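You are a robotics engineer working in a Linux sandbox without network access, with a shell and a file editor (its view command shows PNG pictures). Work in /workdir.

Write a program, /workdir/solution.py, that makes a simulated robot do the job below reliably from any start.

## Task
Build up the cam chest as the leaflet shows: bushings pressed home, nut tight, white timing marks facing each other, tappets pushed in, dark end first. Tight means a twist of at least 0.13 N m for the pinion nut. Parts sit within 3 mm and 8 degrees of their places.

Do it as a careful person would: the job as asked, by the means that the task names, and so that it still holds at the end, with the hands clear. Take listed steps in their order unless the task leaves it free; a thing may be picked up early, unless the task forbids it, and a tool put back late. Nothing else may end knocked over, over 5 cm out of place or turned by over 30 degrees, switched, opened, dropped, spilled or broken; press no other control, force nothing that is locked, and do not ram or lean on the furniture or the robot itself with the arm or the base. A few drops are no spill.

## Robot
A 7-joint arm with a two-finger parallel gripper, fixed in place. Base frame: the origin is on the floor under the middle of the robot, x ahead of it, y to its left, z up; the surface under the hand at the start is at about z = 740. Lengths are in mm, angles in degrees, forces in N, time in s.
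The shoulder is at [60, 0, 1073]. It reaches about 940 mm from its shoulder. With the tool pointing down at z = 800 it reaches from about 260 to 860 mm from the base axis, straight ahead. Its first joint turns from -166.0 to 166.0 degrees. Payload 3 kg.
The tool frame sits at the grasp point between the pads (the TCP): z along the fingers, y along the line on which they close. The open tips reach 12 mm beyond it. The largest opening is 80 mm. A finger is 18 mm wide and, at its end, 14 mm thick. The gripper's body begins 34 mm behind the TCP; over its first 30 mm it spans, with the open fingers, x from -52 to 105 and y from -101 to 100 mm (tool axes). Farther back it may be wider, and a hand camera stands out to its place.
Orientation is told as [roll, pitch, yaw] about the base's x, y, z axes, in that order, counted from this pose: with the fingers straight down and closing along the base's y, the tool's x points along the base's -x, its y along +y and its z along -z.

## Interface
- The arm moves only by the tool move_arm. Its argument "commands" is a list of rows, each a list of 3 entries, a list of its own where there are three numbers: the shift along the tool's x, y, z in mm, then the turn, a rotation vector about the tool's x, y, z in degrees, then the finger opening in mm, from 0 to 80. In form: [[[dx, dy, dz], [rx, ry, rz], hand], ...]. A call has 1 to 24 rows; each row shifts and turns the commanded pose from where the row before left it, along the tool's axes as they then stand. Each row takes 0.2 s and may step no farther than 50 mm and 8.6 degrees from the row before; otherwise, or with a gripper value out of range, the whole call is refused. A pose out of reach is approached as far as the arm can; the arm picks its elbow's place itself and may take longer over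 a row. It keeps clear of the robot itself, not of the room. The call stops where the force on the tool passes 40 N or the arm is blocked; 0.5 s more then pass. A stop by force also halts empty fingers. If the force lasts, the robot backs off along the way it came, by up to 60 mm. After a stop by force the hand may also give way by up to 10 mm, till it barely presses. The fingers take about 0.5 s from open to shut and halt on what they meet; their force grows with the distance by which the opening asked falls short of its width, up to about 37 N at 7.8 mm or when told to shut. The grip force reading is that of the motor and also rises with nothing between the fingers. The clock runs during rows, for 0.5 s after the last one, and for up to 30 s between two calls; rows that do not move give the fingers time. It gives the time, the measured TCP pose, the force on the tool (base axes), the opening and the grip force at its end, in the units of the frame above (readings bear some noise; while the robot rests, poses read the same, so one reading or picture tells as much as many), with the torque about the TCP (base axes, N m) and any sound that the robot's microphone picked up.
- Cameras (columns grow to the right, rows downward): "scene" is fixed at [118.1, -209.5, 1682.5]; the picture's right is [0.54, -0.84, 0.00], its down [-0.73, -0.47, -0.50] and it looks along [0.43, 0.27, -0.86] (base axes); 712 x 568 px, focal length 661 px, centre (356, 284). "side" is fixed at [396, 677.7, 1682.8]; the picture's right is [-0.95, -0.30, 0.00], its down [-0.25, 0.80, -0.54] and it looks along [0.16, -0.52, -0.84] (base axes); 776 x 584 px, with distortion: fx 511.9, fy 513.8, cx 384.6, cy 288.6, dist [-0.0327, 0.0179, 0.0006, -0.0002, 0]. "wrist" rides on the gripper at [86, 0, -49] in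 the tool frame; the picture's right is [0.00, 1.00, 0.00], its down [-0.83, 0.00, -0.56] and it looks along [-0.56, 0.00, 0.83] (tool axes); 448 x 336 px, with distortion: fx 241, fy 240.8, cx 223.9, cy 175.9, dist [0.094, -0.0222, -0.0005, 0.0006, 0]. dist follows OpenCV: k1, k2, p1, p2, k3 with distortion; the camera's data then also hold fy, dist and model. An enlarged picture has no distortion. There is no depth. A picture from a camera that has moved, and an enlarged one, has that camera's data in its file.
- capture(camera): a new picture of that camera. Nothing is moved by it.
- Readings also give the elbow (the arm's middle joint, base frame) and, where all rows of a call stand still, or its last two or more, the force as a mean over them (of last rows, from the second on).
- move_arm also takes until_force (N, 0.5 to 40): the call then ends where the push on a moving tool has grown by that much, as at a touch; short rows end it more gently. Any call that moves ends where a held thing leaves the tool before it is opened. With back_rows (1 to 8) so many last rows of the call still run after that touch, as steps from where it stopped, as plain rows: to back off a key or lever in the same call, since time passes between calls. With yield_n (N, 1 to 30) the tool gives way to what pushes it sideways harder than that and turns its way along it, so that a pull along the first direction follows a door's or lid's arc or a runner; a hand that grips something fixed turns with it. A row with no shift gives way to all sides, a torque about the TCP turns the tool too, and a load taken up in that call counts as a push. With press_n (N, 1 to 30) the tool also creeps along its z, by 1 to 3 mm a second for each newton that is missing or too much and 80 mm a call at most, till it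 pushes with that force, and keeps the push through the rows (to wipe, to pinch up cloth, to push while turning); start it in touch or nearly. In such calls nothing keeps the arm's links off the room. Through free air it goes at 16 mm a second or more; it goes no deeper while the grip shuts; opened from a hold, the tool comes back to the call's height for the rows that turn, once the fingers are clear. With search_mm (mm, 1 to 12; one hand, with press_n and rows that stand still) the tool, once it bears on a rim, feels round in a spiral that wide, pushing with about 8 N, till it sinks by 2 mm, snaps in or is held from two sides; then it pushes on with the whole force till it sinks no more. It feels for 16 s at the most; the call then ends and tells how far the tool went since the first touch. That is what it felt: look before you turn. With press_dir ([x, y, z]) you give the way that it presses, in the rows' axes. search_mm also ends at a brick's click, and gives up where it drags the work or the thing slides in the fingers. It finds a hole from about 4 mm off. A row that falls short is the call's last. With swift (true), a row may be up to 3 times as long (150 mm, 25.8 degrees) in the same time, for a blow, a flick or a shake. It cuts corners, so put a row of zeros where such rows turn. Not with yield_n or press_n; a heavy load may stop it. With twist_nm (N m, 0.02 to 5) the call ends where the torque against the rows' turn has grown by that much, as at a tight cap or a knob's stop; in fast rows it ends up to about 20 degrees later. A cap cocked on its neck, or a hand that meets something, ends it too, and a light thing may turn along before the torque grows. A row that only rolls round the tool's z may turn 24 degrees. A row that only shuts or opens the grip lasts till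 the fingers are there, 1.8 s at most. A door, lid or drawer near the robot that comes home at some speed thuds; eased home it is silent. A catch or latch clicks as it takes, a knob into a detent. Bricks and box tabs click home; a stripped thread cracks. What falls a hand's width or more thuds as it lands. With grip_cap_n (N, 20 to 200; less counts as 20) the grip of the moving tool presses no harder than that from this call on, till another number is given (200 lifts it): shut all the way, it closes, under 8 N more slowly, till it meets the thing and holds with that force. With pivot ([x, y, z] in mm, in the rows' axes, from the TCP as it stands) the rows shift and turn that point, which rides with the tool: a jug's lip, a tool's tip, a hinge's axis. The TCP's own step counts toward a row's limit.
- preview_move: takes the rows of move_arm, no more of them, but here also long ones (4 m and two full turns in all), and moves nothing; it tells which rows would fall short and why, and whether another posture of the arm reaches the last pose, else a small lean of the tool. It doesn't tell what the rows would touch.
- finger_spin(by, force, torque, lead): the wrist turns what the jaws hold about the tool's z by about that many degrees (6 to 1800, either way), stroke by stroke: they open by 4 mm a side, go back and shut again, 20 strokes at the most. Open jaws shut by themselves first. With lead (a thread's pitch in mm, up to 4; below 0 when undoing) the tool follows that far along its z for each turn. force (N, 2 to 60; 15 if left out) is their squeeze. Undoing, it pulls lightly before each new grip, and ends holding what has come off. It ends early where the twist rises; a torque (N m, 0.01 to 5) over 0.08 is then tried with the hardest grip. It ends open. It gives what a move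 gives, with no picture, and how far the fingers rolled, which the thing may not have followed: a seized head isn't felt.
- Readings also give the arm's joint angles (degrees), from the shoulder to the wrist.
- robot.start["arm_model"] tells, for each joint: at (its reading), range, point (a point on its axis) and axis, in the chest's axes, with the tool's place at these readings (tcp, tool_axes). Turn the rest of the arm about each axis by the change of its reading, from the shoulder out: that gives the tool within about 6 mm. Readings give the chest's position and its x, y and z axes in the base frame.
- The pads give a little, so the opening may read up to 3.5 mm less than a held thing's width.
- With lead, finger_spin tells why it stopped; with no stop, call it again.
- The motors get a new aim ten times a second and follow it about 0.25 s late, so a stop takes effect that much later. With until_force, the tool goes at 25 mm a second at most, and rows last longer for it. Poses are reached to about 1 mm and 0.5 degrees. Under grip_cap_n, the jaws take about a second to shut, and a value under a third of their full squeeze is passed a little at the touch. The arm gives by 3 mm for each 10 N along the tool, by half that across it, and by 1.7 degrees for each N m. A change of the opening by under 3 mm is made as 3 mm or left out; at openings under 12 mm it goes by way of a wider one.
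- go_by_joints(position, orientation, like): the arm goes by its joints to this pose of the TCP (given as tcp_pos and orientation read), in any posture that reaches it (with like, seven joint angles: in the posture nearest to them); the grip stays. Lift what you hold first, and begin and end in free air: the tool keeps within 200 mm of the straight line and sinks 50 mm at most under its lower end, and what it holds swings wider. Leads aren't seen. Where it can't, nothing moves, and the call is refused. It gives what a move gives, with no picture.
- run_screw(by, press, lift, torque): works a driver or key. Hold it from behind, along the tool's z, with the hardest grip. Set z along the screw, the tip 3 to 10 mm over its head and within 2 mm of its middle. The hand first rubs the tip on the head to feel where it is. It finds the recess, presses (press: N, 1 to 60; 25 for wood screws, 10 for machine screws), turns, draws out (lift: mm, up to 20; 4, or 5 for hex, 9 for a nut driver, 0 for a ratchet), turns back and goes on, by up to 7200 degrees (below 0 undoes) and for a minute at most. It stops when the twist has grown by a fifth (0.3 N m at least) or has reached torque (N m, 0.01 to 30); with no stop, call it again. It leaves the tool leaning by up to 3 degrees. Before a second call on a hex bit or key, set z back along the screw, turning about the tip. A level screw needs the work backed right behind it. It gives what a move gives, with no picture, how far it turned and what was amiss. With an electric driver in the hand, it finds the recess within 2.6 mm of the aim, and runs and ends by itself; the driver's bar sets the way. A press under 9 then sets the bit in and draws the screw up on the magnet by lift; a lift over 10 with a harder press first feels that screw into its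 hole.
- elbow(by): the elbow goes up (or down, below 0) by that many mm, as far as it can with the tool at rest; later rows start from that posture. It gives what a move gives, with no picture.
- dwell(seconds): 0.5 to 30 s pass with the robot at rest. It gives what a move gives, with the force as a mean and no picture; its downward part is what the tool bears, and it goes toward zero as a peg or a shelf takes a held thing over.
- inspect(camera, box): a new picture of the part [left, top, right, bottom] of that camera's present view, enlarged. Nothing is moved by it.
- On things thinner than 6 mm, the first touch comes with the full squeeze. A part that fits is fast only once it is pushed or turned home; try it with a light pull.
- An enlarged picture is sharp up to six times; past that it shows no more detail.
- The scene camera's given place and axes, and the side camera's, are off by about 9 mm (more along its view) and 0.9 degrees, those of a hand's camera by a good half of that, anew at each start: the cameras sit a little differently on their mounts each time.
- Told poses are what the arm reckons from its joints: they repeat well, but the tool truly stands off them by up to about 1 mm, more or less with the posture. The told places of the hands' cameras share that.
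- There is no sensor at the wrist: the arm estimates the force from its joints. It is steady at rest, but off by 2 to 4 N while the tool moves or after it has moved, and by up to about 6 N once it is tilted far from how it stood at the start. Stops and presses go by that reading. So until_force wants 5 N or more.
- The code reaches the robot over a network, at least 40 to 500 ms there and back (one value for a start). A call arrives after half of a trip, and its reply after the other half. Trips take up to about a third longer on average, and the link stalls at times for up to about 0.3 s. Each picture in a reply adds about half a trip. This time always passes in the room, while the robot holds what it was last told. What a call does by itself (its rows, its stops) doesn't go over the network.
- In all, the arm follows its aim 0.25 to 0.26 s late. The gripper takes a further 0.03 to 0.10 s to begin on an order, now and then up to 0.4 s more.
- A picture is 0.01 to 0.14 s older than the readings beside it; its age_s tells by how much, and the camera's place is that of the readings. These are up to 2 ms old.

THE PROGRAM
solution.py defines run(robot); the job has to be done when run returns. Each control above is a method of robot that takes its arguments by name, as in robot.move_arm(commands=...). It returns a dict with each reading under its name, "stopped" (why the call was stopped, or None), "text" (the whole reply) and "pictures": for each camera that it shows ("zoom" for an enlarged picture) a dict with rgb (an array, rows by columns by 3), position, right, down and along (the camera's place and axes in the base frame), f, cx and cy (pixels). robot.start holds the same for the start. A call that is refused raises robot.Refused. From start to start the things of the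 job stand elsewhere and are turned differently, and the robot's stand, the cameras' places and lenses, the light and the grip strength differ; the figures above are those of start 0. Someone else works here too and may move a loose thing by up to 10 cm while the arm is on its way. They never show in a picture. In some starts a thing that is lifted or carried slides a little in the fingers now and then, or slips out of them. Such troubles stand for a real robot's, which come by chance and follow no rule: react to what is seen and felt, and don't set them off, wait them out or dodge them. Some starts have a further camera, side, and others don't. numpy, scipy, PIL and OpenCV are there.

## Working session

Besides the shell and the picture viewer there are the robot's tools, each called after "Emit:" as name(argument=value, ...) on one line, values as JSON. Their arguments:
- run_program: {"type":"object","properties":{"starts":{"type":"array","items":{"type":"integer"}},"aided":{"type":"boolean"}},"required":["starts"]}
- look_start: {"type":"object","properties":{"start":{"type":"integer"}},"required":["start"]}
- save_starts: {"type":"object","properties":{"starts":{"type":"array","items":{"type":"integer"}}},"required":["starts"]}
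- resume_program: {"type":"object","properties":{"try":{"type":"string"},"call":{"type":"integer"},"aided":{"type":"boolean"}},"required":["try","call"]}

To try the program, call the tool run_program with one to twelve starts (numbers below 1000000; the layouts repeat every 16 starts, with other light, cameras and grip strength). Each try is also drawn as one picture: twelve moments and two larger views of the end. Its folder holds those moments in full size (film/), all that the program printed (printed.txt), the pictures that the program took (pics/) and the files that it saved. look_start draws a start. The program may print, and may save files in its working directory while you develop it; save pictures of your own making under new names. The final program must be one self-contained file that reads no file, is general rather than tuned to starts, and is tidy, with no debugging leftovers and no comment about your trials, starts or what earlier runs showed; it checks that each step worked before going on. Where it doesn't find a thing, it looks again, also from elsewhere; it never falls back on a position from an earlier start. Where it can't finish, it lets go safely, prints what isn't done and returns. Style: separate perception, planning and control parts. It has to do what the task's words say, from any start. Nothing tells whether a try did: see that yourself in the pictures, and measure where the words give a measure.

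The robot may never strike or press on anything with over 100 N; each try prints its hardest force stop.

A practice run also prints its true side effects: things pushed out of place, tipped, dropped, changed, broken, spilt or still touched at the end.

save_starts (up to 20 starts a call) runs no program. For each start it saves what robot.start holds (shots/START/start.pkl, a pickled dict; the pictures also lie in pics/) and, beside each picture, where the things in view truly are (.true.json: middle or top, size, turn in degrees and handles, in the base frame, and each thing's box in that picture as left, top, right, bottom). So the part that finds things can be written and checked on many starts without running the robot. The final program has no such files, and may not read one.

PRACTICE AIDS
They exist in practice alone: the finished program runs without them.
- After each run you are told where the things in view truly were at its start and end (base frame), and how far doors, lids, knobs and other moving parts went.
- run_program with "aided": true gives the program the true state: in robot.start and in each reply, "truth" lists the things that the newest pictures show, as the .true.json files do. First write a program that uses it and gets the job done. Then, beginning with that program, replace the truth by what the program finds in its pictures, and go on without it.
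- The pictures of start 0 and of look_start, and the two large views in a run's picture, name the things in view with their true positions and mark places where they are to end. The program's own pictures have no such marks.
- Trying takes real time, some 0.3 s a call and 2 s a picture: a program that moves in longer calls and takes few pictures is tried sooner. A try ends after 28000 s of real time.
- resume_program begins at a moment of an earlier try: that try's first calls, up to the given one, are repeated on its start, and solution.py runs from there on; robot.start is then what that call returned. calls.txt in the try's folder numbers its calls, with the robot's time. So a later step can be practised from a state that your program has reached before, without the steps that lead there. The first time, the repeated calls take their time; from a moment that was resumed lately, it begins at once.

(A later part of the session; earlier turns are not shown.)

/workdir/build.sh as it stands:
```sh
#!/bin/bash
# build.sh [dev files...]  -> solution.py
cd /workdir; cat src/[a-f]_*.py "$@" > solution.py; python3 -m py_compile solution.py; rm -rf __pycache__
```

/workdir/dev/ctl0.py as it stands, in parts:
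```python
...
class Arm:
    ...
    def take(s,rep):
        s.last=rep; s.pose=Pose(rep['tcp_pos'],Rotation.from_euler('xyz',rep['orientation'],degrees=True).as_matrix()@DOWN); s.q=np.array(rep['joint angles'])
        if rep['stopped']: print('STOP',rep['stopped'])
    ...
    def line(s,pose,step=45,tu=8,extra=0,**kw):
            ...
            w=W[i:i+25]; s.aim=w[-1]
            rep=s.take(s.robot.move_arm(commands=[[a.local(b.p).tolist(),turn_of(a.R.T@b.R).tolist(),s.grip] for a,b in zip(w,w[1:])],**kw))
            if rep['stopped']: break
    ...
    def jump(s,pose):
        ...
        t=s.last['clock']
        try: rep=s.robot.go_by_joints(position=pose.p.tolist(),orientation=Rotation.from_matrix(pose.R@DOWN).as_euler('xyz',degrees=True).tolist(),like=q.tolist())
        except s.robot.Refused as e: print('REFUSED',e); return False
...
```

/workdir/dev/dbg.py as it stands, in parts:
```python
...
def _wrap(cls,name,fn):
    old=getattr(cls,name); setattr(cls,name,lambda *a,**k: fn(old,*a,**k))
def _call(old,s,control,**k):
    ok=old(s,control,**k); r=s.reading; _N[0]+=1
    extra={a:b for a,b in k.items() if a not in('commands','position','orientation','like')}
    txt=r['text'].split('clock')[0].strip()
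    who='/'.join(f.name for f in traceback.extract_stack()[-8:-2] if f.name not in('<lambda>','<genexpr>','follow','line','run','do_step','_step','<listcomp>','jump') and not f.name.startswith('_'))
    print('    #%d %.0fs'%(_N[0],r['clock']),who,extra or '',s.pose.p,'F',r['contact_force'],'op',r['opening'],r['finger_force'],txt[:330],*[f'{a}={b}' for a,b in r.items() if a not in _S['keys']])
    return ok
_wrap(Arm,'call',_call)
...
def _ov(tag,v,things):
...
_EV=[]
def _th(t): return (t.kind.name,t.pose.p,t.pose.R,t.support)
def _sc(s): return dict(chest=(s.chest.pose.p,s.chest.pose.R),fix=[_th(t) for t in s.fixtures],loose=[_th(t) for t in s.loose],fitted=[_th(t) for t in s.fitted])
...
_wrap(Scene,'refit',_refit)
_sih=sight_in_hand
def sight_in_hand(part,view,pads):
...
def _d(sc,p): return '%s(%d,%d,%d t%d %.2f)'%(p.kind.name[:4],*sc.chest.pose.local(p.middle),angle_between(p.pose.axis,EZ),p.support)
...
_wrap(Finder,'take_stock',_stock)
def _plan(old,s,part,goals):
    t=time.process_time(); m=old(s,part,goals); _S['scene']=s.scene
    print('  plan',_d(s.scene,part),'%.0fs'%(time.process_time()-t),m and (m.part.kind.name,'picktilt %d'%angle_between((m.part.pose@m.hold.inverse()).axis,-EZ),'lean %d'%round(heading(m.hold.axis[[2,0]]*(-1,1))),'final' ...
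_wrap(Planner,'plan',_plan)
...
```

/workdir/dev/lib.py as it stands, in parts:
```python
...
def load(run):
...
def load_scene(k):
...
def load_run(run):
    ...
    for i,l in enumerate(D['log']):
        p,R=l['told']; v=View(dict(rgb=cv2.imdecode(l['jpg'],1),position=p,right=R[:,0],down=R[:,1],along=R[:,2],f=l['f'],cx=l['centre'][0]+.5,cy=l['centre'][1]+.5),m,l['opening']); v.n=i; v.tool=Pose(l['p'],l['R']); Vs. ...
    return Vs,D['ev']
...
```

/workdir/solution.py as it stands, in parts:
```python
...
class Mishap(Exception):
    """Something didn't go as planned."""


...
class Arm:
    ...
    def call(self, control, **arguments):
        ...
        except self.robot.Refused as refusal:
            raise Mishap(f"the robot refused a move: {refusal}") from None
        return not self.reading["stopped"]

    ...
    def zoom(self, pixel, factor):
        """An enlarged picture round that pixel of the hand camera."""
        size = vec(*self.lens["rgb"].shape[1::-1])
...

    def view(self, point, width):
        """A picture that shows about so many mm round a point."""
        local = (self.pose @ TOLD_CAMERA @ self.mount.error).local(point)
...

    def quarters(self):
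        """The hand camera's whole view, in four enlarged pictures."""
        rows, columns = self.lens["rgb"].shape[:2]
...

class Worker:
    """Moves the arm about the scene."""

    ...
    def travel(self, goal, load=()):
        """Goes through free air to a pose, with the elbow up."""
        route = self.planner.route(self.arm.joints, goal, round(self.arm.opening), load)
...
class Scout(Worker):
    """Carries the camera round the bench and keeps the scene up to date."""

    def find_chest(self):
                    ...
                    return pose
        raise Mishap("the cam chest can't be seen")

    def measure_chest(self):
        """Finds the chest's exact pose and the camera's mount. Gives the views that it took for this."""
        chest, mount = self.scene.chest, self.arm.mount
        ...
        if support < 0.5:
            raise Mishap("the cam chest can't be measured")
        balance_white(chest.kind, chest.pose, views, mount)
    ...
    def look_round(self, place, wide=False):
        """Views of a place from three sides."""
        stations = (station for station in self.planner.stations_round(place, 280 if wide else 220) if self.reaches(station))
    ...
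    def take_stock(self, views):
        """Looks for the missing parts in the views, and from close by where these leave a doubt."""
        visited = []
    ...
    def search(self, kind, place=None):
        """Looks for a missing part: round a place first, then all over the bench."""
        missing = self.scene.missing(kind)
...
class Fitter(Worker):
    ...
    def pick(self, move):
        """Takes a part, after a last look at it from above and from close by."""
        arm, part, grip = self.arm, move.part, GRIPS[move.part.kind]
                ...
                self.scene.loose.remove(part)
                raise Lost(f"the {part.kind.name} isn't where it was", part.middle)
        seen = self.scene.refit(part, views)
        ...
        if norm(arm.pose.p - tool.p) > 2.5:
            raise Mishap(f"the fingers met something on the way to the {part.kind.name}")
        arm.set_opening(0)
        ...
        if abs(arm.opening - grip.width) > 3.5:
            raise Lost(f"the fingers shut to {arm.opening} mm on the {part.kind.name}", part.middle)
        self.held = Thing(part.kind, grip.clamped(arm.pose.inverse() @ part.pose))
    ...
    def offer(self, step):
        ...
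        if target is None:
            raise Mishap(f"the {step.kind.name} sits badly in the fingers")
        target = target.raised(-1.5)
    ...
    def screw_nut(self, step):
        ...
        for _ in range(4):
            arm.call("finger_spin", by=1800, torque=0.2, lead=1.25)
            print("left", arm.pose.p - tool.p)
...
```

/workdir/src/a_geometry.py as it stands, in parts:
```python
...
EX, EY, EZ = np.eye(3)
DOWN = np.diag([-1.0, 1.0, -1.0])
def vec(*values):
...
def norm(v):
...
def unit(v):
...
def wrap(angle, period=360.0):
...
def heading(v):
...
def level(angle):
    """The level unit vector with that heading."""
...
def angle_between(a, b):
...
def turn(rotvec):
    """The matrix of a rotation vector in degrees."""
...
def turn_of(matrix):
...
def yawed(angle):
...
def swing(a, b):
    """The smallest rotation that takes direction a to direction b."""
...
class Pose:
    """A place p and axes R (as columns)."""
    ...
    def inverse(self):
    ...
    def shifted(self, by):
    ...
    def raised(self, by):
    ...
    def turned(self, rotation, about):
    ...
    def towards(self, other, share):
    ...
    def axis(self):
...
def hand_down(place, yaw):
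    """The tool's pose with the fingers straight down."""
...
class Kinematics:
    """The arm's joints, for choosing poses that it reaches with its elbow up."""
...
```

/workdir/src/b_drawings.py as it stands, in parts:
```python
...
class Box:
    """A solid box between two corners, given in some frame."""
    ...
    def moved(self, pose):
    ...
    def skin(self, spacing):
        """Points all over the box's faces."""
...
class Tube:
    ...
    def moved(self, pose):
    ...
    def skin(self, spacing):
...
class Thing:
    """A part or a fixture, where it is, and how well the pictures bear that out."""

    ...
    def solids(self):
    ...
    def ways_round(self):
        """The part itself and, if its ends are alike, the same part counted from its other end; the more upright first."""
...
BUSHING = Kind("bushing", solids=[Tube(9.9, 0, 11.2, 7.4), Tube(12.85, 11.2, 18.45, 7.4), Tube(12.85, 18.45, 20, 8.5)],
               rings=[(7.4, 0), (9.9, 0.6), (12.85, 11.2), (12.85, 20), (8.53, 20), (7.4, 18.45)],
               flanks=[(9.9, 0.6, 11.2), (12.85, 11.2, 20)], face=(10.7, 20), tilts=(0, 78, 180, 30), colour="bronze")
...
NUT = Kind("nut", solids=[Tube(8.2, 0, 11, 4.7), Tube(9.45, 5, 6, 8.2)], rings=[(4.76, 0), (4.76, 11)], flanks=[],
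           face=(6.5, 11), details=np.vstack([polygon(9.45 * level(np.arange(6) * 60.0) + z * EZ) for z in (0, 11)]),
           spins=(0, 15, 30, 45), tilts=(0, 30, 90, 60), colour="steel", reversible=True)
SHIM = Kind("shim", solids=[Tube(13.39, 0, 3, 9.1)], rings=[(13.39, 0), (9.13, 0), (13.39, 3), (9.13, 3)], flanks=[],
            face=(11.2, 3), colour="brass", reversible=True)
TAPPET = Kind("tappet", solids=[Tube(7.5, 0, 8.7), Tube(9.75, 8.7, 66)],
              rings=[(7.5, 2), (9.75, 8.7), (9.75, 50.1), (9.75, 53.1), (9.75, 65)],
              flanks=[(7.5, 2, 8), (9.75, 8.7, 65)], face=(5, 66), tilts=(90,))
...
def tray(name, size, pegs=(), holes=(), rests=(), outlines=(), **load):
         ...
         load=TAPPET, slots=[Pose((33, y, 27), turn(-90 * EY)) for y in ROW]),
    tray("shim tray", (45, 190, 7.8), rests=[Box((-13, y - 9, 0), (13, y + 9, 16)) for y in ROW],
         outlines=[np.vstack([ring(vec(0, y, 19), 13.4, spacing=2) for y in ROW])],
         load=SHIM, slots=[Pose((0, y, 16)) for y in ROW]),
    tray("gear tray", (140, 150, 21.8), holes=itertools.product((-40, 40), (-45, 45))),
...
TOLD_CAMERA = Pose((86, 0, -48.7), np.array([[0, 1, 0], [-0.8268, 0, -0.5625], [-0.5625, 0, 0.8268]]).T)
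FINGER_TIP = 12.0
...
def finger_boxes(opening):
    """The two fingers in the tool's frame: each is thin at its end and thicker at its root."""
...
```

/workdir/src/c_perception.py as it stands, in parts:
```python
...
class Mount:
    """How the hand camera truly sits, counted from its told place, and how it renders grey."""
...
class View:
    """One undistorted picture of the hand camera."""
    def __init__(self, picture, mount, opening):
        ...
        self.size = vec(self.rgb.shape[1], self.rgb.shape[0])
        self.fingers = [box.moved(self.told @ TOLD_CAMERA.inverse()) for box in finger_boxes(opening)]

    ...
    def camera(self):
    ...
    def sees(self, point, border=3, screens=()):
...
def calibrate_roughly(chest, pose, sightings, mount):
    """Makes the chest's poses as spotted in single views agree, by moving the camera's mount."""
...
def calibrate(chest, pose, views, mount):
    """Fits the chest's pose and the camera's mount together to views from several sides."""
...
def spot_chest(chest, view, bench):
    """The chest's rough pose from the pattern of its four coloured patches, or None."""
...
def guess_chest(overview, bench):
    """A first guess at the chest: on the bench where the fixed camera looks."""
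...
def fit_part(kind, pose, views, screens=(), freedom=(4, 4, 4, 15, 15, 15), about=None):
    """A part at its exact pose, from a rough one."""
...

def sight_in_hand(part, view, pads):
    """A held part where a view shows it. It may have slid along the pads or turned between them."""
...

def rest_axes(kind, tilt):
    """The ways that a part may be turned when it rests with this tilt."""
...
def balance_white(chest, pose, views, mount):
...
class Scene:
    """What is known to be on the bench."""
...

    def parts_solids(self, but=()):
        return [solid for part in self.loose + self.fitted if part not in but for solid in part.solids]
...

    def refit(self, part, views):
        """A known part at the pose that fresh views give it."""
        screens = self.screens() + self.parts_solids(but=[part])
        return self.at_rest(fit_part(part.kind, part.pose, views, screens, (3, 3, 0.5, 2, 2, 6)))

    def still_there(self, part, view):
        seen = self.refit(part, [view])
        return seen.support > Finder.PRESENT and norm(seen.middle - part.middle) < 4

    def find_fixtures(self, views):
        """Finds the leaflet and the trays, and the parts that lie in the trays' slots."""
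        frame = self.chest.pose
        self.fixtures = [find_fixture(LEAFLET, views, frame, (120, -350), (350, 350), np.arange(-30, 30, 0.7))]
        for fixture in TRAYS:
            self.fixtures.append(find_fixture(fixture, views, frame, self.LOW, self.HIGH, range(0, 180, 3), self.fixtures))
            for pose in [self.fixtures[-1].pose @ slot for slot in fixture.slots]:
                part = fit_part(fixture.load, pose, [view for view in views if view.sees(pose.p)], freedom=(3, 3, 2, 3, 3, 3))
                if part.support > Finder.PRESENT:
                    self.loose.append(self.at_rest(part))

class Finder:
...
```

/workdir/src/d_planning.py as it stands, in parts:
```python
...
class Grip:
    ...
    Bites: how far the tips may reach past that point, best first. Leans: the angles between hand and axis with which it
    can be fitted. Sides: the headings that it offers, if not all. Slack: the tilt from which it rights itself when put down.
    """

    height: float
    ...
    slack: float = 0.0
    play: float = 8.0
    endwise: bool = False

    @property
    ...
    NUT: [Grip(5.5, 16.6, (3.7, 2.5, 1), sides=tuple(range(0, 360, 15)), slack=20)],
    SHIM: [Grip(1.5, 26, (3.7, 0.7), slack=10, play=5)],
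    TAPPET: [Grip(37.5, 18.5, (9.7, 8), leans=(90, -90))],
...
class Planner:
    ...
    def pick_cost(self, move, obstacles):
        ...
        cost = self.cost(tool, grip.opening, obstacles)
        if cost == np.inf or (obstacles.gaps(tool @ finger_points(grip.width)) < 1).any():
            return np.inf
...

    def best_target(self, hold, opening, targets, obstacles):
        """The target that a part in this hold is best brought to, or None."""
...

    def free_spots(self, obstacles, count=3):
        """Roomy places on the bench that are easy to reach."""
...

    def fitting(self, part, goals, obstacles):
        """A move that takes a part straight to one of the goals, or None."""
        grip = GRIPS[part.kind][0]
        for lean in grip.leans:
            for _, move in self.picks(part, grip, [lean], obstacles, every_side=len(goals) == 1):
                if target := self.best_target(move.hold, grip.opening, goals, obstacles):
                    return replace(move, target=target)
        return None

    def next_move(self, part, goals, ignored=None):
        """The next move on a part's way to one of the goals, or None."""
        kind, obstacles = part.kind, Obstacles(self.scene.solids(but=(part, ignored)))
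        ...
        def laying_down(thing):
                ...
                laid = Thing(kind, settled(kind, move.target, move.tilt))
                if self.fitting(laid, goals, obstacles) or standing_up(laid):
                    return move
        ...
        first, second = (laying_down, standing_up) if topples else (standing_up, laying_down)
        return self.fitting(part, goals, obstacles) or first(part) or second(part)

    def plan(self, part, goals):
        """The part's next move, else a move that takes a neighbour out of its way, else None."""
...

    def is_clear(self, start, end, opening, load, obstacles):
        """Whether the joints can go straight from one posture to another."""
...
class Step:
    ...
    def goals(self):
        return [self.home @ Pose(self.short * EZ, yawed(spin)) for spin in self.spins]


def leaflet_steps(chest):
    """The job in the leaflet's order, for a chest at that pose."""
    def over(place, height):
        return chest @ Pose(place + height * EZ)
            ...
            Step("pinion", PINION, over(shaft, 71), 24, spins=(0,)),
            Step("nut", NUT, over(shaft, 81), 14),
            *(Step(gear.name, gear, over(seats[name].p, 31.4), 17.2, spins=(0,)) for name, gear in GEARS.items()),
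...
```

View /tmp/v.png

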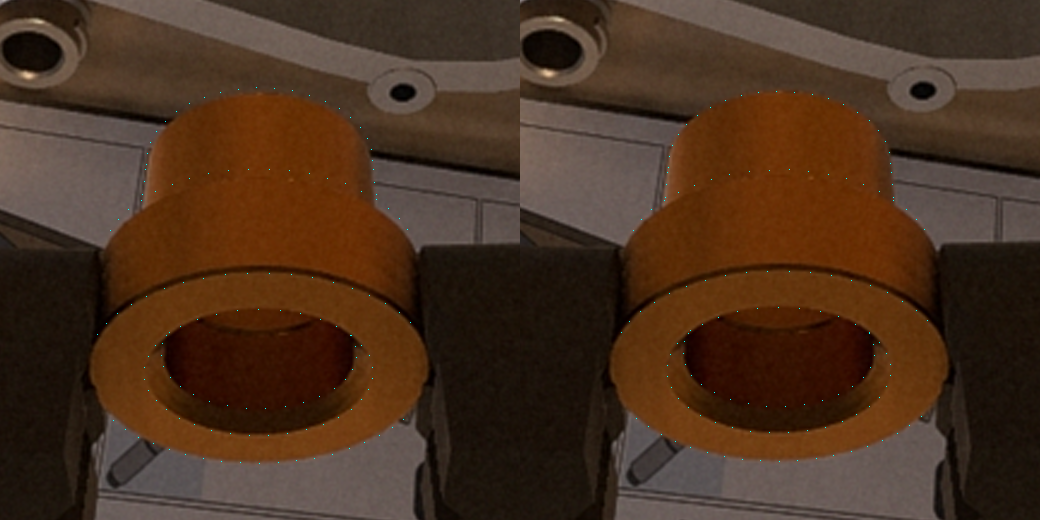

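```bash
cd /workdir
cat > src/e_control.py <<'E'


# ======================================================================================
# Control
# ======================================================================================

class Mishap(Exception):
    """Something didn't go as planned."""


class Arm:
    """The robot's controls, in terms of poses. `aim` follows the commanded pose, from which the rows count."""

    def __init__(self, robot):
        self.robot, self.reading = robot, robot.start
        self.lens, self.mount = robot.start["pictures"]["wrist"], Mount()
        self.aim, self.asked_opening = self.pose, 80.0

    @property
    def pose(self):
        return Pose(self.reading["tcp_pos"], Rotation.from_euler("xyz", self.reading["orientation"], degrees=True).as_matrix() @ DOWN)

    @property
    def joints(self):
        return np.array(self.reading["joint angles"], float)

    @property
    def opening(self):
        return self.reading["opening"]

    def call(self, control, aim=None, **arguments):
        """Works a control that should end at some aim. False if the call was stopped."""
        try:
            self.reading = getattr(self.robot, control)(**arguments)
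        except self.robot.Refused as refusal:
            raise Mishap(f"the robot refused a move: {refusal}") from None
        self.aim = self.pose if self.reading["stopped"] or aim is None else aim.towards(self.pose, 0.25)
        return not self.reading["stopped"]

    def follow(self, goal, step, **guards):
        """Goes straight towards a pose, by rows of at most that many mm. False if it was stopped on the way."""
        start = self.aim
        count = int(max(norm(goal.p - start.p) / step, norm(turn_of(start.R.T @ goal.R)) / 6)) + 1
        for first in range(0, count, 24):
            poses = [start.towards(goal, (i + 1) / count) for i in range(first, min(count, first + 24))]
            rows = [[a.local(b.p).tolist(), turn_of(a.R.T @ b.R).tolist(), self.asked_opening]
                    for a, b in itertools.pairwise([self.aim, *poses])]
            if not self.call("move_arm", poses[-1], commands=rows, **guards):
                return False
        return True

    def line(self, goal, step=30):
        """Goes straight to a pose through free air."""
        if not self.follow(goal, step):
            raise Mishap(f"the arm was stopped: {self.reading['stopped']}")

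    def feel(self, goal, step=1.2, force=7):
        """Goes slowly towards a pose till it touches something. Gives the distance that is left."""
        way = unit(goal.p - self.aim.p)
        arrived = self.follow(goal, step, until_force=force)
        left = (goal.p - self.pose.p) @ way
        if not arrived:
            self.aim = goal.shifted(-left * way)
        return left

    def jump(self, pose, joints):
        orientation = Rotation.from_matrix(pose.R @ DOWN).as_euler("xyz", degrees=True)
        if not self.call("go_by_joints", pose, position=pose.p.tolist(), orientation=orientation.tolist(), like=joints.tolist()):
            raise Mishap(f"the arm was stopped: {self.reading['stopped']}")

    def set_opening(self, opening):
        if opening != self.asked_opening:
            self.asked_opening = float(opening)
            self.line(self.aim)

    def spin(self, by, torque, lead):
        """Screws on what is between the fingers. True once it holds that torque."""
        self.call("finger_spin", by=by, torque=torque, lead=lead)
        self.asked_opening = self.opening
        return self.reading["fingers rolled"] < 0.5 * by

    def zoom(self, pixel, factor):
        """An enlarged picture round that pixel of the hand camera."""
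        size = vec(*self.lens["rgb"].shape[1::-1])
        half = size / 2 / factor
        middle = np.clip(pixel, half, size - half)
        reply = self.robot.inspect(camera="wrist", box=np.r_[middle - half, middle + half].tolist())
        return View(reply["pictures"]["zoom"], self.mount, self.opening)

    def view(self, point, width):
        """A picture that shows about so many mm round a point."""
        local = (self.pose @ TOLD_CAMERA @ self.mount.error).local(point)
        flat = cv2.projectPoints(local[None], np.zeros(3), np.zeros(3), np.eye(3), self.lens.get("dist"))[0].ravel()
        factor = self.lens["rgb"].shape[1] / self.lens["f"] * local[2] / width
        return self.zoom(vec(self.lens["cx"], self.lens["cy"]) + self.lens["f"] * flat, np.clip(factor, 1.15, 6))

    def close_up(self, part):
        return self.view(part.middle, 45 + 1.7 * max(part.kind.length, 2 * part.kind.radius))

    def quarters(self):
        """The hand camera's whole view, in four enlarged pictures."""
        rows, columns = self.lens["rgb"].shape[:2]
        return [self.zoom(corner, 1.85) for corner in itertools.product((0, columns), (0, rows))]


class Worker:
    """Moves the arm about the scene."""

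    def __init__(self, arm, planner):
        self.arm, self.planner, self.scene = arm, planner, planner.scene

    def travel(self, goal, load=()):
        """Goes through free air to a pose, with the elbow up."""
        route = self.planner.route(self.arm.joints, goal, round(self.arm.opening), load)
        if route is None:
            raise Mishap("there is no clear way to the next pose")
        for pose, joints in route:
            self.arm.jump(pose, joints)

    def reaches(self, goal):
        try:
            self.travel(goal)
        except Mishap:
            return False
        return True

    def rise(self):
        self.arm.line(self.planner.hover(self.arm.aim))


class Scout(Worker):
    """Carries the camera round the bench and keeps the scene up to date."""

    def find_chest(self):
        for station in self.planner.lookouts():
            if self.reaches(station):
                view = self.arm.zoom((0, 0), 1)
                if pose := spot_chest(self.scene.chest.kind, view, self.scene.bench):
                    return pose
        raise Mishap("the cam chest can't be seen")

    def measure_chest(self):
        """Finds the chest's exact pose and the camera's mount. Gives the views that it took for this."""
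        chest, mount = self.scene.chest, self.arm.mount
        chest.pose = self.find_chest()
        views, sightings = [], []
        for station in self.planner.chest_stations():
            if self.reaches(station):
                wide = self.arm.view(chest.pose @ vec(10, 0, 60), 500)
                sightings.append((wide, spot_chest(chest.kind, wide, self.scene.bench)))
                views += [self.arm.view(chest.pose @ vec(10, y, 60), 210) for y in (-60, 60)]
        rough = calibrate_roughly(chest.kind, chest.pose, [sighting for sighting in sightings if sighting[1]], mount)
        chest.pose, support = calibrate(chest.kind, rough, views, mount)
        if support < 0.5:
            raise Mishap("the cam chest can't be measured")
        balance_white(chest.kind, chest.pose, views, mount)
        return views

    def sweep_bench(self):
        return [view for station in self.planner.survey_stations() if self.reaches(station) for view in self.arm.quarters()]

    def survey(self):
        chest = self.scene.chest
        close, views = self.measure_chest(), self.sweep_bench()
        chest.pose, _ = calibrate(chest.kind, chest.pose, close + views, self.arm.mount)
        self.scene.find_fixtures(views)
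        self.take_stock(views)

    def look_round(self, place, wide=False):
        """Views of a place from three sides."""
        stations = (station for station in self.planner.stations_round(place, 280 if wide else 220) if self.reaches(station))
        self.arm.set_opening(80)
        return [view for _ in itertools.islice(stations, 3) for view in (self.arm.quarters() if wide else [self.arm.view(place, 170)])]

    def take_stock(self, views):
        """Looks for the missing parts in the views, and from close by where these leave a doubt."""
        visited = []
        for part in Finder(self.scene, views).take_stock():
            if self.scene.missing(part.kind) and len(visited) < 5 and all(norm(part.middle - place) > 30 for place in visited):
                visited.append(part.middle)
                Finder(self.scene, self.look_round(part.middle)).take_stock()

    def search(self, kind, place=None):
        """Looks for a missing part: round a place first, then all over the bench."""
        missing = self.scene.missing(kind)
        for wide in (False, True):
            if place is not None and self.scene.missing(kind) == missing:
                self.take_stock(self.look_round(place, wide))
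        if self.scene.missing(kind) == missing:
            self.take_stock(self.sweep_bench())

    def sees_home(self, part):
        """Whether a part is in its place, as seen from here or else from three other sides."""
        return (self.scene.is_home(part, [self.arm.close_up(part)])
                or self.scene.is_home(part, self.look_round(part.pose @ (part.kind.length * EZ))))


class Fitter(Worker):
    """Handles the parts. `move` is the one that it works on, `hold` the part's pose in the tool's frame while it is held,
    and `place` where the part was last known to be free."""

    move = hold = place = None

    @property
    def held(self):
        return Thing(self.move.part.kind, self.arm.pose @ self.hold)

    def carry(self, goal):
        self.travel(self.planner.hover(goal), [self.hold @ solid.skin(10) for solid in self.move.part.kind.solids])

    def look_at(self, part):
        view = self.arm.close_up(part)
        if not self.scene.still_there(part, view):
            raise Mishap(f"the {part.kind.name} isn't where it was")
        return view

    def pick(self, move):
        """Takes a part, after a last look at it from above and from close by."""
        arm, part, grip = self.arm, move.part, move.grip
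        self.move, self.place = move, part.middle
        self.travel(self.planner.hover(backed_off(move.tool)))
        arm.set_opening(grip.opening)
        above = self.look_at(part)
        arm.line(backed_off(move.tool))
        seen = self.scene.refit(part, [above, self.look_at(part)])
        tool = move.tool.shifted(seen.pose @ grip.point - part.pose @ grip.point)
        if arm.feel(tool, 3) > 2 and arm.feel(tool) > 2:
            raise Mishap(f"the fingers met something on the way to the {part.kind.name}")
        arm.set_opening(grip.pinch)
        if abs(arm.opening - grip.width) > 3.5:
            raise Mishap(f"the fingers shut to {arm.opening} mm on the {part.kind.name}")
        self.move, self.hold = replace(move, part=seen, tool=tool), grip.clamped(arm.pose.inverse() @ seen.pose)
        arm.line(arm.aim.raised(22), 6)
        arm.set_opening(0)
        self.rise()
        self.check_hold()

    def has_slipped(self):
        """Whether the fingers have shut on nothing. The part is then to be looked for under them."""
        if self.hold and self.arm.opening < self.move.grip.width / 2:
            self.hold, self.place = None, vec(*self.held.middle[:2], self.scene.bench + 20)
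        return self.hold is None

    def check_hold(self):
        """Sees how the part sits in the fingers now. Gives how far its leading end has moved in them."""
        if self.has_slipped():
            raise Mishap(f"the {self.move.part.kind.name} slipped out of the fingers")
        before, view = self.hold, self.arm.close_up(self.held)
        self.hold = sight_in_hand(self.held.kind, before, self.move.grip.point, view, self.scene.screens() + self.scene.parts_solids())
        return norm(self.hold.p - before.p)

    def release(self):
        self.place, self.hold = self.held.middle, None
        self.arm.set_opening(self.move.grip.opening)
        self.arm.line(self.arm.aim.shifted(-24 * self.arm.aim.axis), 8)

    def put_down(self, target):
        """Sets the held part down at a pose on the bench or on a tray."""
        self.carry(target @ self.hold.inverse())
        self.check_hold()
        tool = target @ self.hold.inverse()
        self.arm.line(tool.raised(24))
        self.arm.feel(tool)
        self.release()
        self.rise()

    def back_out(self):
        """After a mishap, ends with the hand empty and high. A part that is still held goes back to where it was."""
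        self.arm.line(self.arm.aim)
        if self.has_slipped():
            self.arm.set_opening(min(80, self.arm.opening + 6))
        self.arm.line(self.arm.aim.raised(24), 8)
        self.rise()
        if self.hold:
            self.put_down(self.move.part.pose.raised(0.5))

    def offer(self, step):
        """Brings the held part to the mouth of its place. Gives the goal that it is lined up with."""
        obstacles = Obstacles(self.scene.solids())
        for _ in range(3):
            goal = self.planner.best_goal(step, self.hold, self.move.grip, obstacles)
            if goal is None:
                break
            mouth = step.mouth(goal)
            self.carry(mouth @ self.hold.inverse())
            self.arm.line(mouth.raised(25) @ self.hold.inverse())
            if self.check_hold() < 2:
                self.arm.feel(mouth @ self.hold.inverse(), 5, 10)
                return goal
            self.rise()
        raise Mishap(f"the {step.kind.name} sits badly in the fingers")

    def ease_in(self, goal):
        """Slides the held part along its axis to a goal. Where it catches, it is eased off and tried a little aside."""
        left = self.arm.feel(goal @ self.hold.inverse())
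        for nudge in NUDGES:
            if left < 1.5 or self.has_slipped():
                return
            tool = goal @ nudge @ self.hold.inverse()
            self.arm.line(tool.shifted((left + 2) * goal.axis), 1.5)
            left = self.arm.feel(tool)

    def slide_in(self, step):
        for _ in range(3):
            goal = self.offer(step)
            mouth = self.arm.aim
            self.ease_in(goal)
            self.check_hold()
            if goal.local(self.held.pose.p)[2] < 3:
                return
            self.arm.line(mouth, 4)
            self.rise()
        raise Mishap(f"the {step.kind.name} doesn't go in")

    def press_bushing(self, step):
        """Presses on the flange with the tips of the fingers."""
        arm = self.arm
        top = Pose(step.home @ ((BUSHING.length + FINGER_TIP) * EZ), swing(arm.aim.axis, -EZ) @ arm.aim.R)
        arm.set_opening(12)
        for force in (30, 36):
            arm.line(top.raised(6), 4)
            arm.feel(top.raised(-17), 1, force)
            if arm.pose.p[2] < top.p[2] + 1.5 and "snap" in arm.reading.get("heard", ""):
                return
        if arm.pose.p[2] > top.p[2] + 1.5:
            raise Mishap("the bushing doesn't go home")

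    def tighten_nut(self, step):
        """Spins the nut down its thread, with the fingers following it, till it is tight."""
        arm = self.arm
        seated = step.home @ ((FINGER_TIP + 2.5) * EZ)
        self.place, self.hold = step.home.p, None
        arm.spin(720, NUT_TORQUE, NUT_LEAD)
        for _ in range(6):
            arm.feel(Pose(seated, swing(arm.aim.axis, -EZ) @ arm.aim.R))
            if arm.spin(900, NUT_TORQUE, 0.1):
                return
        raise Mishap("the nut doesn't get tight")

    def push_tappet(self, step):
        """Pushes on the tappet's end with the side of the shut fingers till it meets its cam."""
        arm, out = self.arm, step.home.axis
        end = hand_down(step.home @ ((TAPPET.length + 9) * EZ) + 6 * EZ, heading(-out))
        start = end.shifted((step.short + 10) * out)
        arm.line(start.raised(24), 15)
        arm.set_opening(0)
        if arm.feel(start, 4) < 3:
            for _ in range(2):
                arm.feel(end.shifted(-6 * out), 1.5, 8)
            arm.line(arm.aim.shifted(6 * out))

    def fit(self, step):
        self.slide_in(step)
        if step.kind is NUT:
            self.tighten_nut(step)
        else:
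            self.release()
        if step.kind is BUSHING:
            self.press_bushing(step)
        if step.kind is TAPPET:
            self.push_tappet(step)
        self.rise()
E
cat > src/f_job.py <<'E'


# ======================================================================================
# The job
# ======================================================================================

BENCH_GUESS = 740.0
MOVES_PER_STEP = 9


def make_move(move, step, scout, fitter):
    """Carries a move out. True if it has brought the step's part home."""
    try:
        fitter.pick(move)
        if not move.final:
            fitter.put_down(move.target)
            return False
        fitter.fit(step)
        if not scout.sees_home(Thing(step.kind, step.home)):
            raise Mishap("it isn't seen in its place")
        return True
    except Mishap as mishap:
        print(f"{step.name}: {mishap}")
        fitter.back_out()
        return False


def do_step(step, scout, fitter):
    scene = scout.scene
    for _ in range(MOVES_PER_STEP):
        if not scene.loose_ones(step.kind):
            scout.search(step.kind)
        move = scout.planner.plan(step)
        if move is None:
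            raise Mishap(f"no {step.kind.name} can be {'reached' if scene.loose_ones(step.kind) else 'found'}")
        scene.forget(move.part)
        if make_move(move, step, scout, fitter):
            scene.fitted.append(Thing(step.kind, step.home))
            return
        scout.search(move.part.kind, fitter.place)
    raise Mishap(f"the {step.name} has been tried too often")


def run(robot):
    arm, scene = Arm(robot), Scene(guess_chest(robot.start["pictures"]["scene"], BENCH_GUESS))
    planner = Planner(Kinematics(robot.start), scene)
    scout, fitter = Scout(arm, planner), Fitter(arm, planner)
    try:
        scout.survey()
        for step in leaflet_steps(scene.chest.pose):
            do_step(step, scout, fitter)
        print("The cam chest is built up.")
    except Mishap as mishap:
        undone = [step.name for step in leaflet_steps(scene.chest.pose)[len(scene.fitted):]]
        print(f"Stopped, as {mishap}. Not done: {', '.join(undone)}.")
E
python3 - <<'E'
p='/workdir/src/c_perception.py'; s=open(p).read()
s=s.replace("""        self.fingers = [box.moved(self.told @ TOLD_CAMERA.inverse()) for box in finger_boxes(opening)]""","""        self.tool = self.told @ TOLD_CAMERA.inverse()
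        self.fingers = [box.moved(self.tool) for box in finger_boxes(opening)]""")
a=s.index("def sight_in_hand"); b=s.index("def rest_axes")
s=s[:a]+'''def sight_in_hand(kind, hold, contact, view, screens):
    """A held part's pose in the tool's frame, as a view shows it. It may have slid along the pads or turned between them.

    One view tells little of the distance along its line of sight, so a slide that way counts only where it is plain.
    """
    pads = view.tool @ Pose(hold @ contact)

    def fit(ahead, deeper, pitch, slide=4.0):
        start = hold.turned(turn(pitch * EY), hold @ contact).shifted(vec(ahead, 0, deeper))
        return fit_pose(kind, view.tool @ start, [view], (2.5, 2, 1.5, 1, 1, 0.7, 0.5, 0.4), (slide, 0.15, 3, 0.5, 6, 2), screens, pads)

    steady = fit(0, 0, 0, slide=0.3)
    fits = [fit(0, deeper, pitch) for deeper in (0, -4, 4) for pitch in (0, -10, 10)]
    if max(support for _, support in fits) < Finder.SURE:
        fits += [fit(*start) for start in itertools.product((-7, 0, 7), (-9, -3, 3, 9), range(-45, 46, 15))]
    slid = max(fits, key=lambda found: found[1])
    pose, support = slid if slid[1] > steady[1] and norm(slid[0].p - steady[0].p) > 2.5 else steady
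    return view.tool.inverse() @ pose if support > Finder.PRESENT else hold


'''+s[b:]
a=s.index("    def refit(self"); b=s.index("    def find_fixtures")
s=s[:a]+'''    def refit(self, part, views):
        """A part at the pose that fresh views give it."""
        return self.at_rest(fit_part(part.kind, part.pose, views, self.screens() + self.parts_solids(), (3, 3, 0.5, 2, 2, 6)))

    def still_there(self, part, view):
        """False where the view shows that a part has left its place."""
        seen = self.refit(part, [view])
        return (seen.support > Finder.PRESENT and norm(seen.middle - part.middle) < 4
                or not view.sees(part.middle, screens=self.screens() + self.parts_solids()))

    def is_home(self, part, views):
        """Whether the views show a part all the way in its place, and turned rightly if it has marks."""
        kind, home, screens = part.kind, part.pose, self.screens() + self.parts_solids()
        seen = max((fit_part(kind, home @ Pose(out * EZ, yawed(spin)), views, screens, (0.2, 0.2, 3, 0.5, 0.5, 6), home)
                    for out in (0, 4, 8) for spin in kind.spins), key=lambda fit: fit.support)
        return (seen.support > Finder.PRESENT and norm(seen.pose.p - home.p) < 2.5
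                and (not kind.marks or norm(turn_of(home.R.T @ seen.pose.R)) < 7))

'''+s[b:]
s=s.replace('''    def parts_solids(self, but=()):''','''    def loose_ones(self, kind):
        return [part for part in self.loose if part.kind is kind]

    def forget(self, part):
        self.loose.remove(min(self.loose, key=lambda known: norm(known.middle - part.middle)))

    def parts_solids(self, but=()):''')
open(p,'w').write(s)

p='/workdir/src/d_planning.py'; s=open(p).read()
s=s.replace('''    can be fitted. Sides: the headings that it offers, if not all. Slack: the tilt from which it rights itself when put down.
''','''    can be fitted. Sides: the headings that it offers, if not all. Slack: the tilt from which it rights itself when put down.
    Pinch: the opening with which it is lifted off a rest that is nearly as wide as itself.
''').replace("    play: float = 8.0\n","    play: float = 8.0\n    pinch: float = 0.0\n")
s=s.replace("Grip(1.5, 26, (3.7, 0.7), slack=10, play=5)","Grip(1.5, 26, (2.2, 0.7), sides=tuple(range(0, 360, 10)), slack=10, play=6, pinch=25.8)")
s=s.replace("finger_points(grip.width)) < 1).any()","finger_points(grip.width)) < 0.2).any()")
a=s.index("    def best_target("); b=s.index("    def free_spots")
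s=s[:a]+'''    def best_goal(self, step, hold, grip, obstacles):
        """The goal of a step that a part in this hold is best brought to, or None."""
        options = cheapest((self.cost(goal.shifted(goal.axis) @ hold.inverse(), grip.opening, obstacles), goal) for goal in step.goals)
        return options[0][1] if options else None

'''+s[b:]
s=s.replace('''    def fitting(self, part, goals, obstacles):
        """A move that takes a part straight to one of the goals, or None."""
        grip = GRIPS[part.kind][0]
        for lean in grip.leans:
            for _, move in self.picks(part, grip, [lean], obstacles, every_side=len(goals) == 1):
                if target := self.best_target(move.hold, grip.opening, goals, obstacles):
                    return replace(move, target=target)
        return None

    def next_move(self, part, goals, ignored=None):
        """The next move on a part's way to one of the goals, or None."""''','''    def fitting(self, part, step, obstacles):
        """A move that takes a part straight to its place in a step, or None."""
        grip = GRIPS[part.kind][0]
        for lean in grip.leans if step else ():
            for _, move in self.picks(part.ways_round()[0], grip, [lean], obstacles, every_side=len(step.spins) == 1):
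                if goal := self.best_goal(step, move.hold, grip, obstacles):
                    return replace(move, target=goal)
        return None

    def next_move(self, part, step=None, ignored=None):
        """The next move on a part's way to its place in a step, or without a step to a free spot. None if there is none."""''')
s=s.replace("self.fitting(laid, goals, obstacles)","self.fitting(laid, step, obstacles)").replace("self.fitting(part, goals, obstacles)","self.fitting(part, step, obstacles)")
a=s.index("    def plan("); b=s.index("    def is_clear")
s=s[:a]+'''    def moves(self, step):
        """Moves for a step, or None for each that is impossible: straight ones, then by way of the bench, then of neighbours."""
        parts = sorted(self.scene.loose_ones(step.kind), key=lambda part: norm(part.middle - self.kinematics.shoulder))
        yield from (self.fitting(part, step, Obstacles(self.scene.solids(but=[part]))) for part in parts)
        yield from (self.next_move(part, step) for part in parts)
        for part in parts:
            for other in sorted(self.scene.loose, key=lambda other: norm(other.middle - part.middle))[1:4]:
                if norm(other.middle - part.middle) < 170 and self.next_move(part, step, ignored=other):
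                    yield self.next_move(other)

    def plan(self, step):
        return next(filter(None, self.moves(step)), None)

'''+s[b:]
s=s.replace('''        return [self.home @ Pose(self.short * EZ, yawed(spin)) for spin in self.spins]
''','''        return [self.home @ Pose(self.short * EZ, yawed(spin)) for spin in self.spins]

    def mouth(self, goal):
        """The pose just outside the part's place from which it slides to a goal."""
        return goal.shifted((self.stroke - self.short + 3) * goal.axis)
''')
s=s.replace('Step("nut", NUT, over(shaft, 81), 14)','Step("nut", NUT, over(shaft, 81), 14, short=8.5)')
s+='''

NUT_LEAD, NUT_TORQUE = 1.25, 0.2
NUDGES = [Pose(aside * level(way), yawed(spin)) for aside, way, spin in (
    (0, 0, 0), (0, 0, 4), (0, 0, -4), (0.8, 0, 0), (0.8, 180, 0), (0.8, 90, 2), (0.8, 270, -2), (0, 0, 8), (0, 0, -8),
    *((1.6, way, 0) for way in range(30, 360, 60)))]
'''
open(p,'w').write(s)
p='/workdir/src/b_drawings.py'; s=open(p).read()
s=s.replace("Box((-13, y - 9, 0), (13, y + 9, 16))","Box((-12.3, y - 8.5, 0), (12.3, y + 8.5, 15.7))").replace("Pose((0, y, 16))","Pose((0, y, 15.7))")
open(p,'w').write(s)

p='/workdir/dev/dbg.py'; s=open(p).read()
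s=s.replace("def _call(old,s,control,**k):\n    ok=old(s,control,**k);","def _call(old,s,control,aim=None,**k):\n    ok=old(s,control,aim,**k);")
a=s.index("    txt=r['text']"); b=s.index("    return ok")
s=s[:a]+'''    who='/'.join(f.name for f in traceback.extract_stack()[-9:-2] if f.name not in('<lambda>','<genexpr>','follow','line','run','do_step','make_move','<listcomp>','jump','fit','reaches') and not f.name.startswith('_'))
    more=[f'{a}={b}'[:(45 if 'as much as was' in str(b) else 400)] for a,b in r.items() if a not in _S['keys'] and not a.startswith(('joints allow','mean force'))]
    print('    #%d %.0fs'%(_N[0],r['clock']),who,list(extra.values()) or '',s.pose.p,'e',aim and (s.pose.p-aim.p).round(1),'F',r['contact_force'],'op',r['opening'],r['finger_force'],*more,r['text'].replace('\\n','; ') if control=='finger_spin' else '', r['stopped'] if r['stopped'] and not more else '')
'''+s[b:]
a=s.index("_sih=sight_in_hand"); b=s.index("def _d(")
s=s[:a]+'''_FITS=[]
_fp=fit_pose
def fit_pose(*a,**k):
    r=_fp(*a,**k); _FITS.append(r); del _FITS[:-200]; return r
_sih=sight_in_hand
def sight_in_hand(kind,hold,c,view,screens):
    _FITS.clear(); r=_sih(kind,hold,c,view,screens); T=view.tool.inverse(); b=max(_FITS[1:],key=lambda f:f[1])
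    d=lambda h:'%s %s'%((h@c-hold@c).round(1),turn_of(h.R@hold.R.T).round(1))
    print('  inhand',kind.name,view.n,'at',(r@c).round(1),'d',d(r),'sup %.2f'%_FITS[0][1],'| free',d(T@b[0]),'%.2f'%b[1],len(_FITS)); _ov('hand',view,[Thing(kind,view.tool@r,b[1])])
    _EV.append(dict(ev='hand',views=[view.n],part=_th(Thing(kind,hold)),contact=c,scene=_sc(_S['scene']))); return r
def _home(old,s,part,views):
    _FITS.clear(); r=old(s,part,views); b=max(_FITS[1::2],key=lambda f:f[1])
    print('  HOME',r,part.kind.name,[v.n for v in views],part.pose.local(b[0].p),turn_of(part.pose.R.T@b[0].R).round(1),'%.2f'%b[1])
    if views: _ov('home',views[-1],[Thing(part.kind,*b)])
    _EV.append(dict(ev='home',views=[v.n for v in views],part=_th(part),scene=_sc(s))); return r
_wrap(Scene,'is_home',_home)
'''+s[b:]
s=s.replace("def _plan(old,s,part,goals):\n    t=time.process_time(); m=old(s,part,goals)","def _plan(old,s,step):\n    _EV.append(dict(ev='plan',call=_N[0],scene=_sc(s.scene))); t=time.process_time(); m=old(s,step)")
s=s.replace("print('  plan',_d(s.scene,part),","print('  plan',m and _d(s.scene,m.part),").replace("'final' if m.final","'bite %.1f'%(12-(m.hold@m.grip.point)[2]),'final' if m.final")
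open(p,'w').write(s)
p='/workdir/dev/lib.py'; s=open(p).read()
s=s.replace("v.tool=Pose(l['p'],l['R']); ","v.call=l['call']; ")
open(p,'w').write(s)
E
cd dev; cat > t17.py <<'E'
from lib import *
K=Kinematics(pickle.load(open('/workdir/shots/1/start.pkl','rb')))
def desc(T,cp): return 't%d y%d'%(angle_between(T.axis,-EZ),wrap(heading(swing(T.axis,-EZ)@-T.R[:,0])-cp.yaw))
for k in map(int,sys.argv[1:]):
    sc=load_scene(k); P=Planner(K,sc); cp=sc.chest.pose; t00=time.time(); n=0
    for st in leaflet_steps(cp):
        log=[]; t=time.time()
        for i in range(5 if sc.loose_ones(st.kind) else 0):
            mv=P.plan(st); n+=1
            if not mv: log.append('FAIL'); break
            sc.forget(mv.part); lean=heading(mv.hold.axis[[2,0]]*(-1,1))
            log.append('END'*mv.grip.endwise+'%s%s t%d[%s lean%d bite%.1f -> %s %s]'%(mv.part.kind.name[:4],cp.local(mv.part.middle).round()[:2],angle_between(mv.part.pose.axis,EZ),desc(mv.tool,cp),round(lean),12-(mv.hold@(mv.grip.point))[2],desc(mv.target@mv.hold.inverse(),cp),'' if mv.final else '%s t%d'%(cp.local(mv.target.p)[:2].round(),angle_between(mv.target.axis,EZ))))
            if mv.final: break
            sc.loose.append(Thing(mv.part.kind,settled(mv.part.kind,mv.target,mv.tilt)))
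        if len(log)>2 or 'FAIL' in log or time.time()-t>8 or (st.kind in (TAPPET,SHIM) and (len(log)>1 or angle_between(mv.tool.axis,-EZ)>3)) or os.environ.get('ALL'): print('  ',k,st.name,*log,'%.1fs'%(time.time()-t),flush=True)
        sc.fitted.append(Thing(st.kind,st.home))
    print('L',k,'moves',n,'cpu',round(time.time()-t00))
E
(OMP_NUM_THREADS=1 timeout 550 python3 -u t17.py 0 1 2 3 4 5 6 7 > /tmp/a.txt 2>&1 & OMP_NUM_THREADS=1 timeout 550 python3 -u t17.py 8 9 10 11 12 13 14 15 >/tmp/b.txt 2>&1; wait); cat /tmp/a.txt /tmp/b.txt | cut -c1-330
```

```text
   0 blue bushing gree[100. 302.] t0[t0 y-170 lean0 bite9.5 -> t0 y0 [-190.  390.] t0] bush[235. 395.] t0[t40 y-155 lean40 bite4.0 -> t39 y-59 [-190. -110.] t0] bush[-190. -110.] t0[t0 y-10 lean0 bite4.0 -> t0 y23 ] 16.9s
L 0 moves 22 cpu 27
L 1 moves 20 cpu 11
L 2 moves 21 cpu 15
L 3 moves 19 cpu 12
L 4 moves 20 cpu 13
   5 red tappet tapp[ -45. -206.] t90[t10 y0 lean90 bite8.0 -> t0 y-22 ] 0.1s
L 5 moves 21 cpu 19
   6 red tappet tapp[ -45. -206.] t89[t9 y0 lean90 bite8.0 -> t0 y-22 ] 0.1s
L 6 moves 20 cpu 11
   7 blue tappet tapp[-120. -111.] t90[t10 y-32 lean90 bite8.0 -> t0 y22 ] 0.1s
L 7 moves 21 cpu 16
   8 green bushing bush[187. 398.] t0[t4 y-156 lean5 bite9.0 -> t4 y29 [-190.  430.] t0] bush[-190.  430.] t0[t0 y-15 lean0 bite4.0 -> t0 y8 ] 9.0s
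   8 red tappet tapp[ -45. -206.] t89[t10 y0 lean90 bite8.0 -> t0 y-22 ] 0.1s
L 8 moves 22 cpu 23
   9 red tappet tapp[ -38. -227.] t89[t9 y-1 lean90 bite8.0 -> t0 y-22 ] 0.1s
   9 green tappet tapp[ -37. -181.] t90[t19 y-1 lean90 bite8.0 -> t0 y22 ] 0.1s
L 9 moves 20 cpu 12
L 10 moves 19 cpu 9
   11 worm ENDworm[ 130. -151.] t90[t0 y155 lean-16 bite2.0 -> t0 y0 [-190.  426.] t89] worm[-190.  410.] t90[t45 y90 lean-45 bite6.0 -> t34 y-119 [-189.  413.] t10] worm[-189.  413.] t0[t0 y-17 lean0 bite6.0 -> t0 y132 ] 5.3s
L 11 moves 23 cpu 18
   12 red tappet tapp[ -62. -176.] t90[t9 y0 lean90 bite8.0 -> t0 y-22 ] 0.1s
L 12 moves 20 cpu 13
   13 green tappet tapp[ -37. -210.] t89[t20 y0 lean90 bite8.0 -> t0 y22 ] 0.1s
L 13 moves 22 cpu 18
L 14 moves 21 cpu 13
   15 blue bushing bush[131. 422.] t180[t24 y-56 lean155 bite0.5 -> t50 y150 [-198.  295.] t104] bush[-190.  290.] t78[t27 y-29 lean-50 bite9.0 -> t32 y120 [-188.  287.] t17] bush[-188.  287.] t0[t0 y-2 lean0 bite4.0 -> t0 y23 ] 10.0s
L 15 moves 22 cpu 20
```

```bash
cd /workdir && ./build.sh dev/dbg.py
```

```text
(no output)
```

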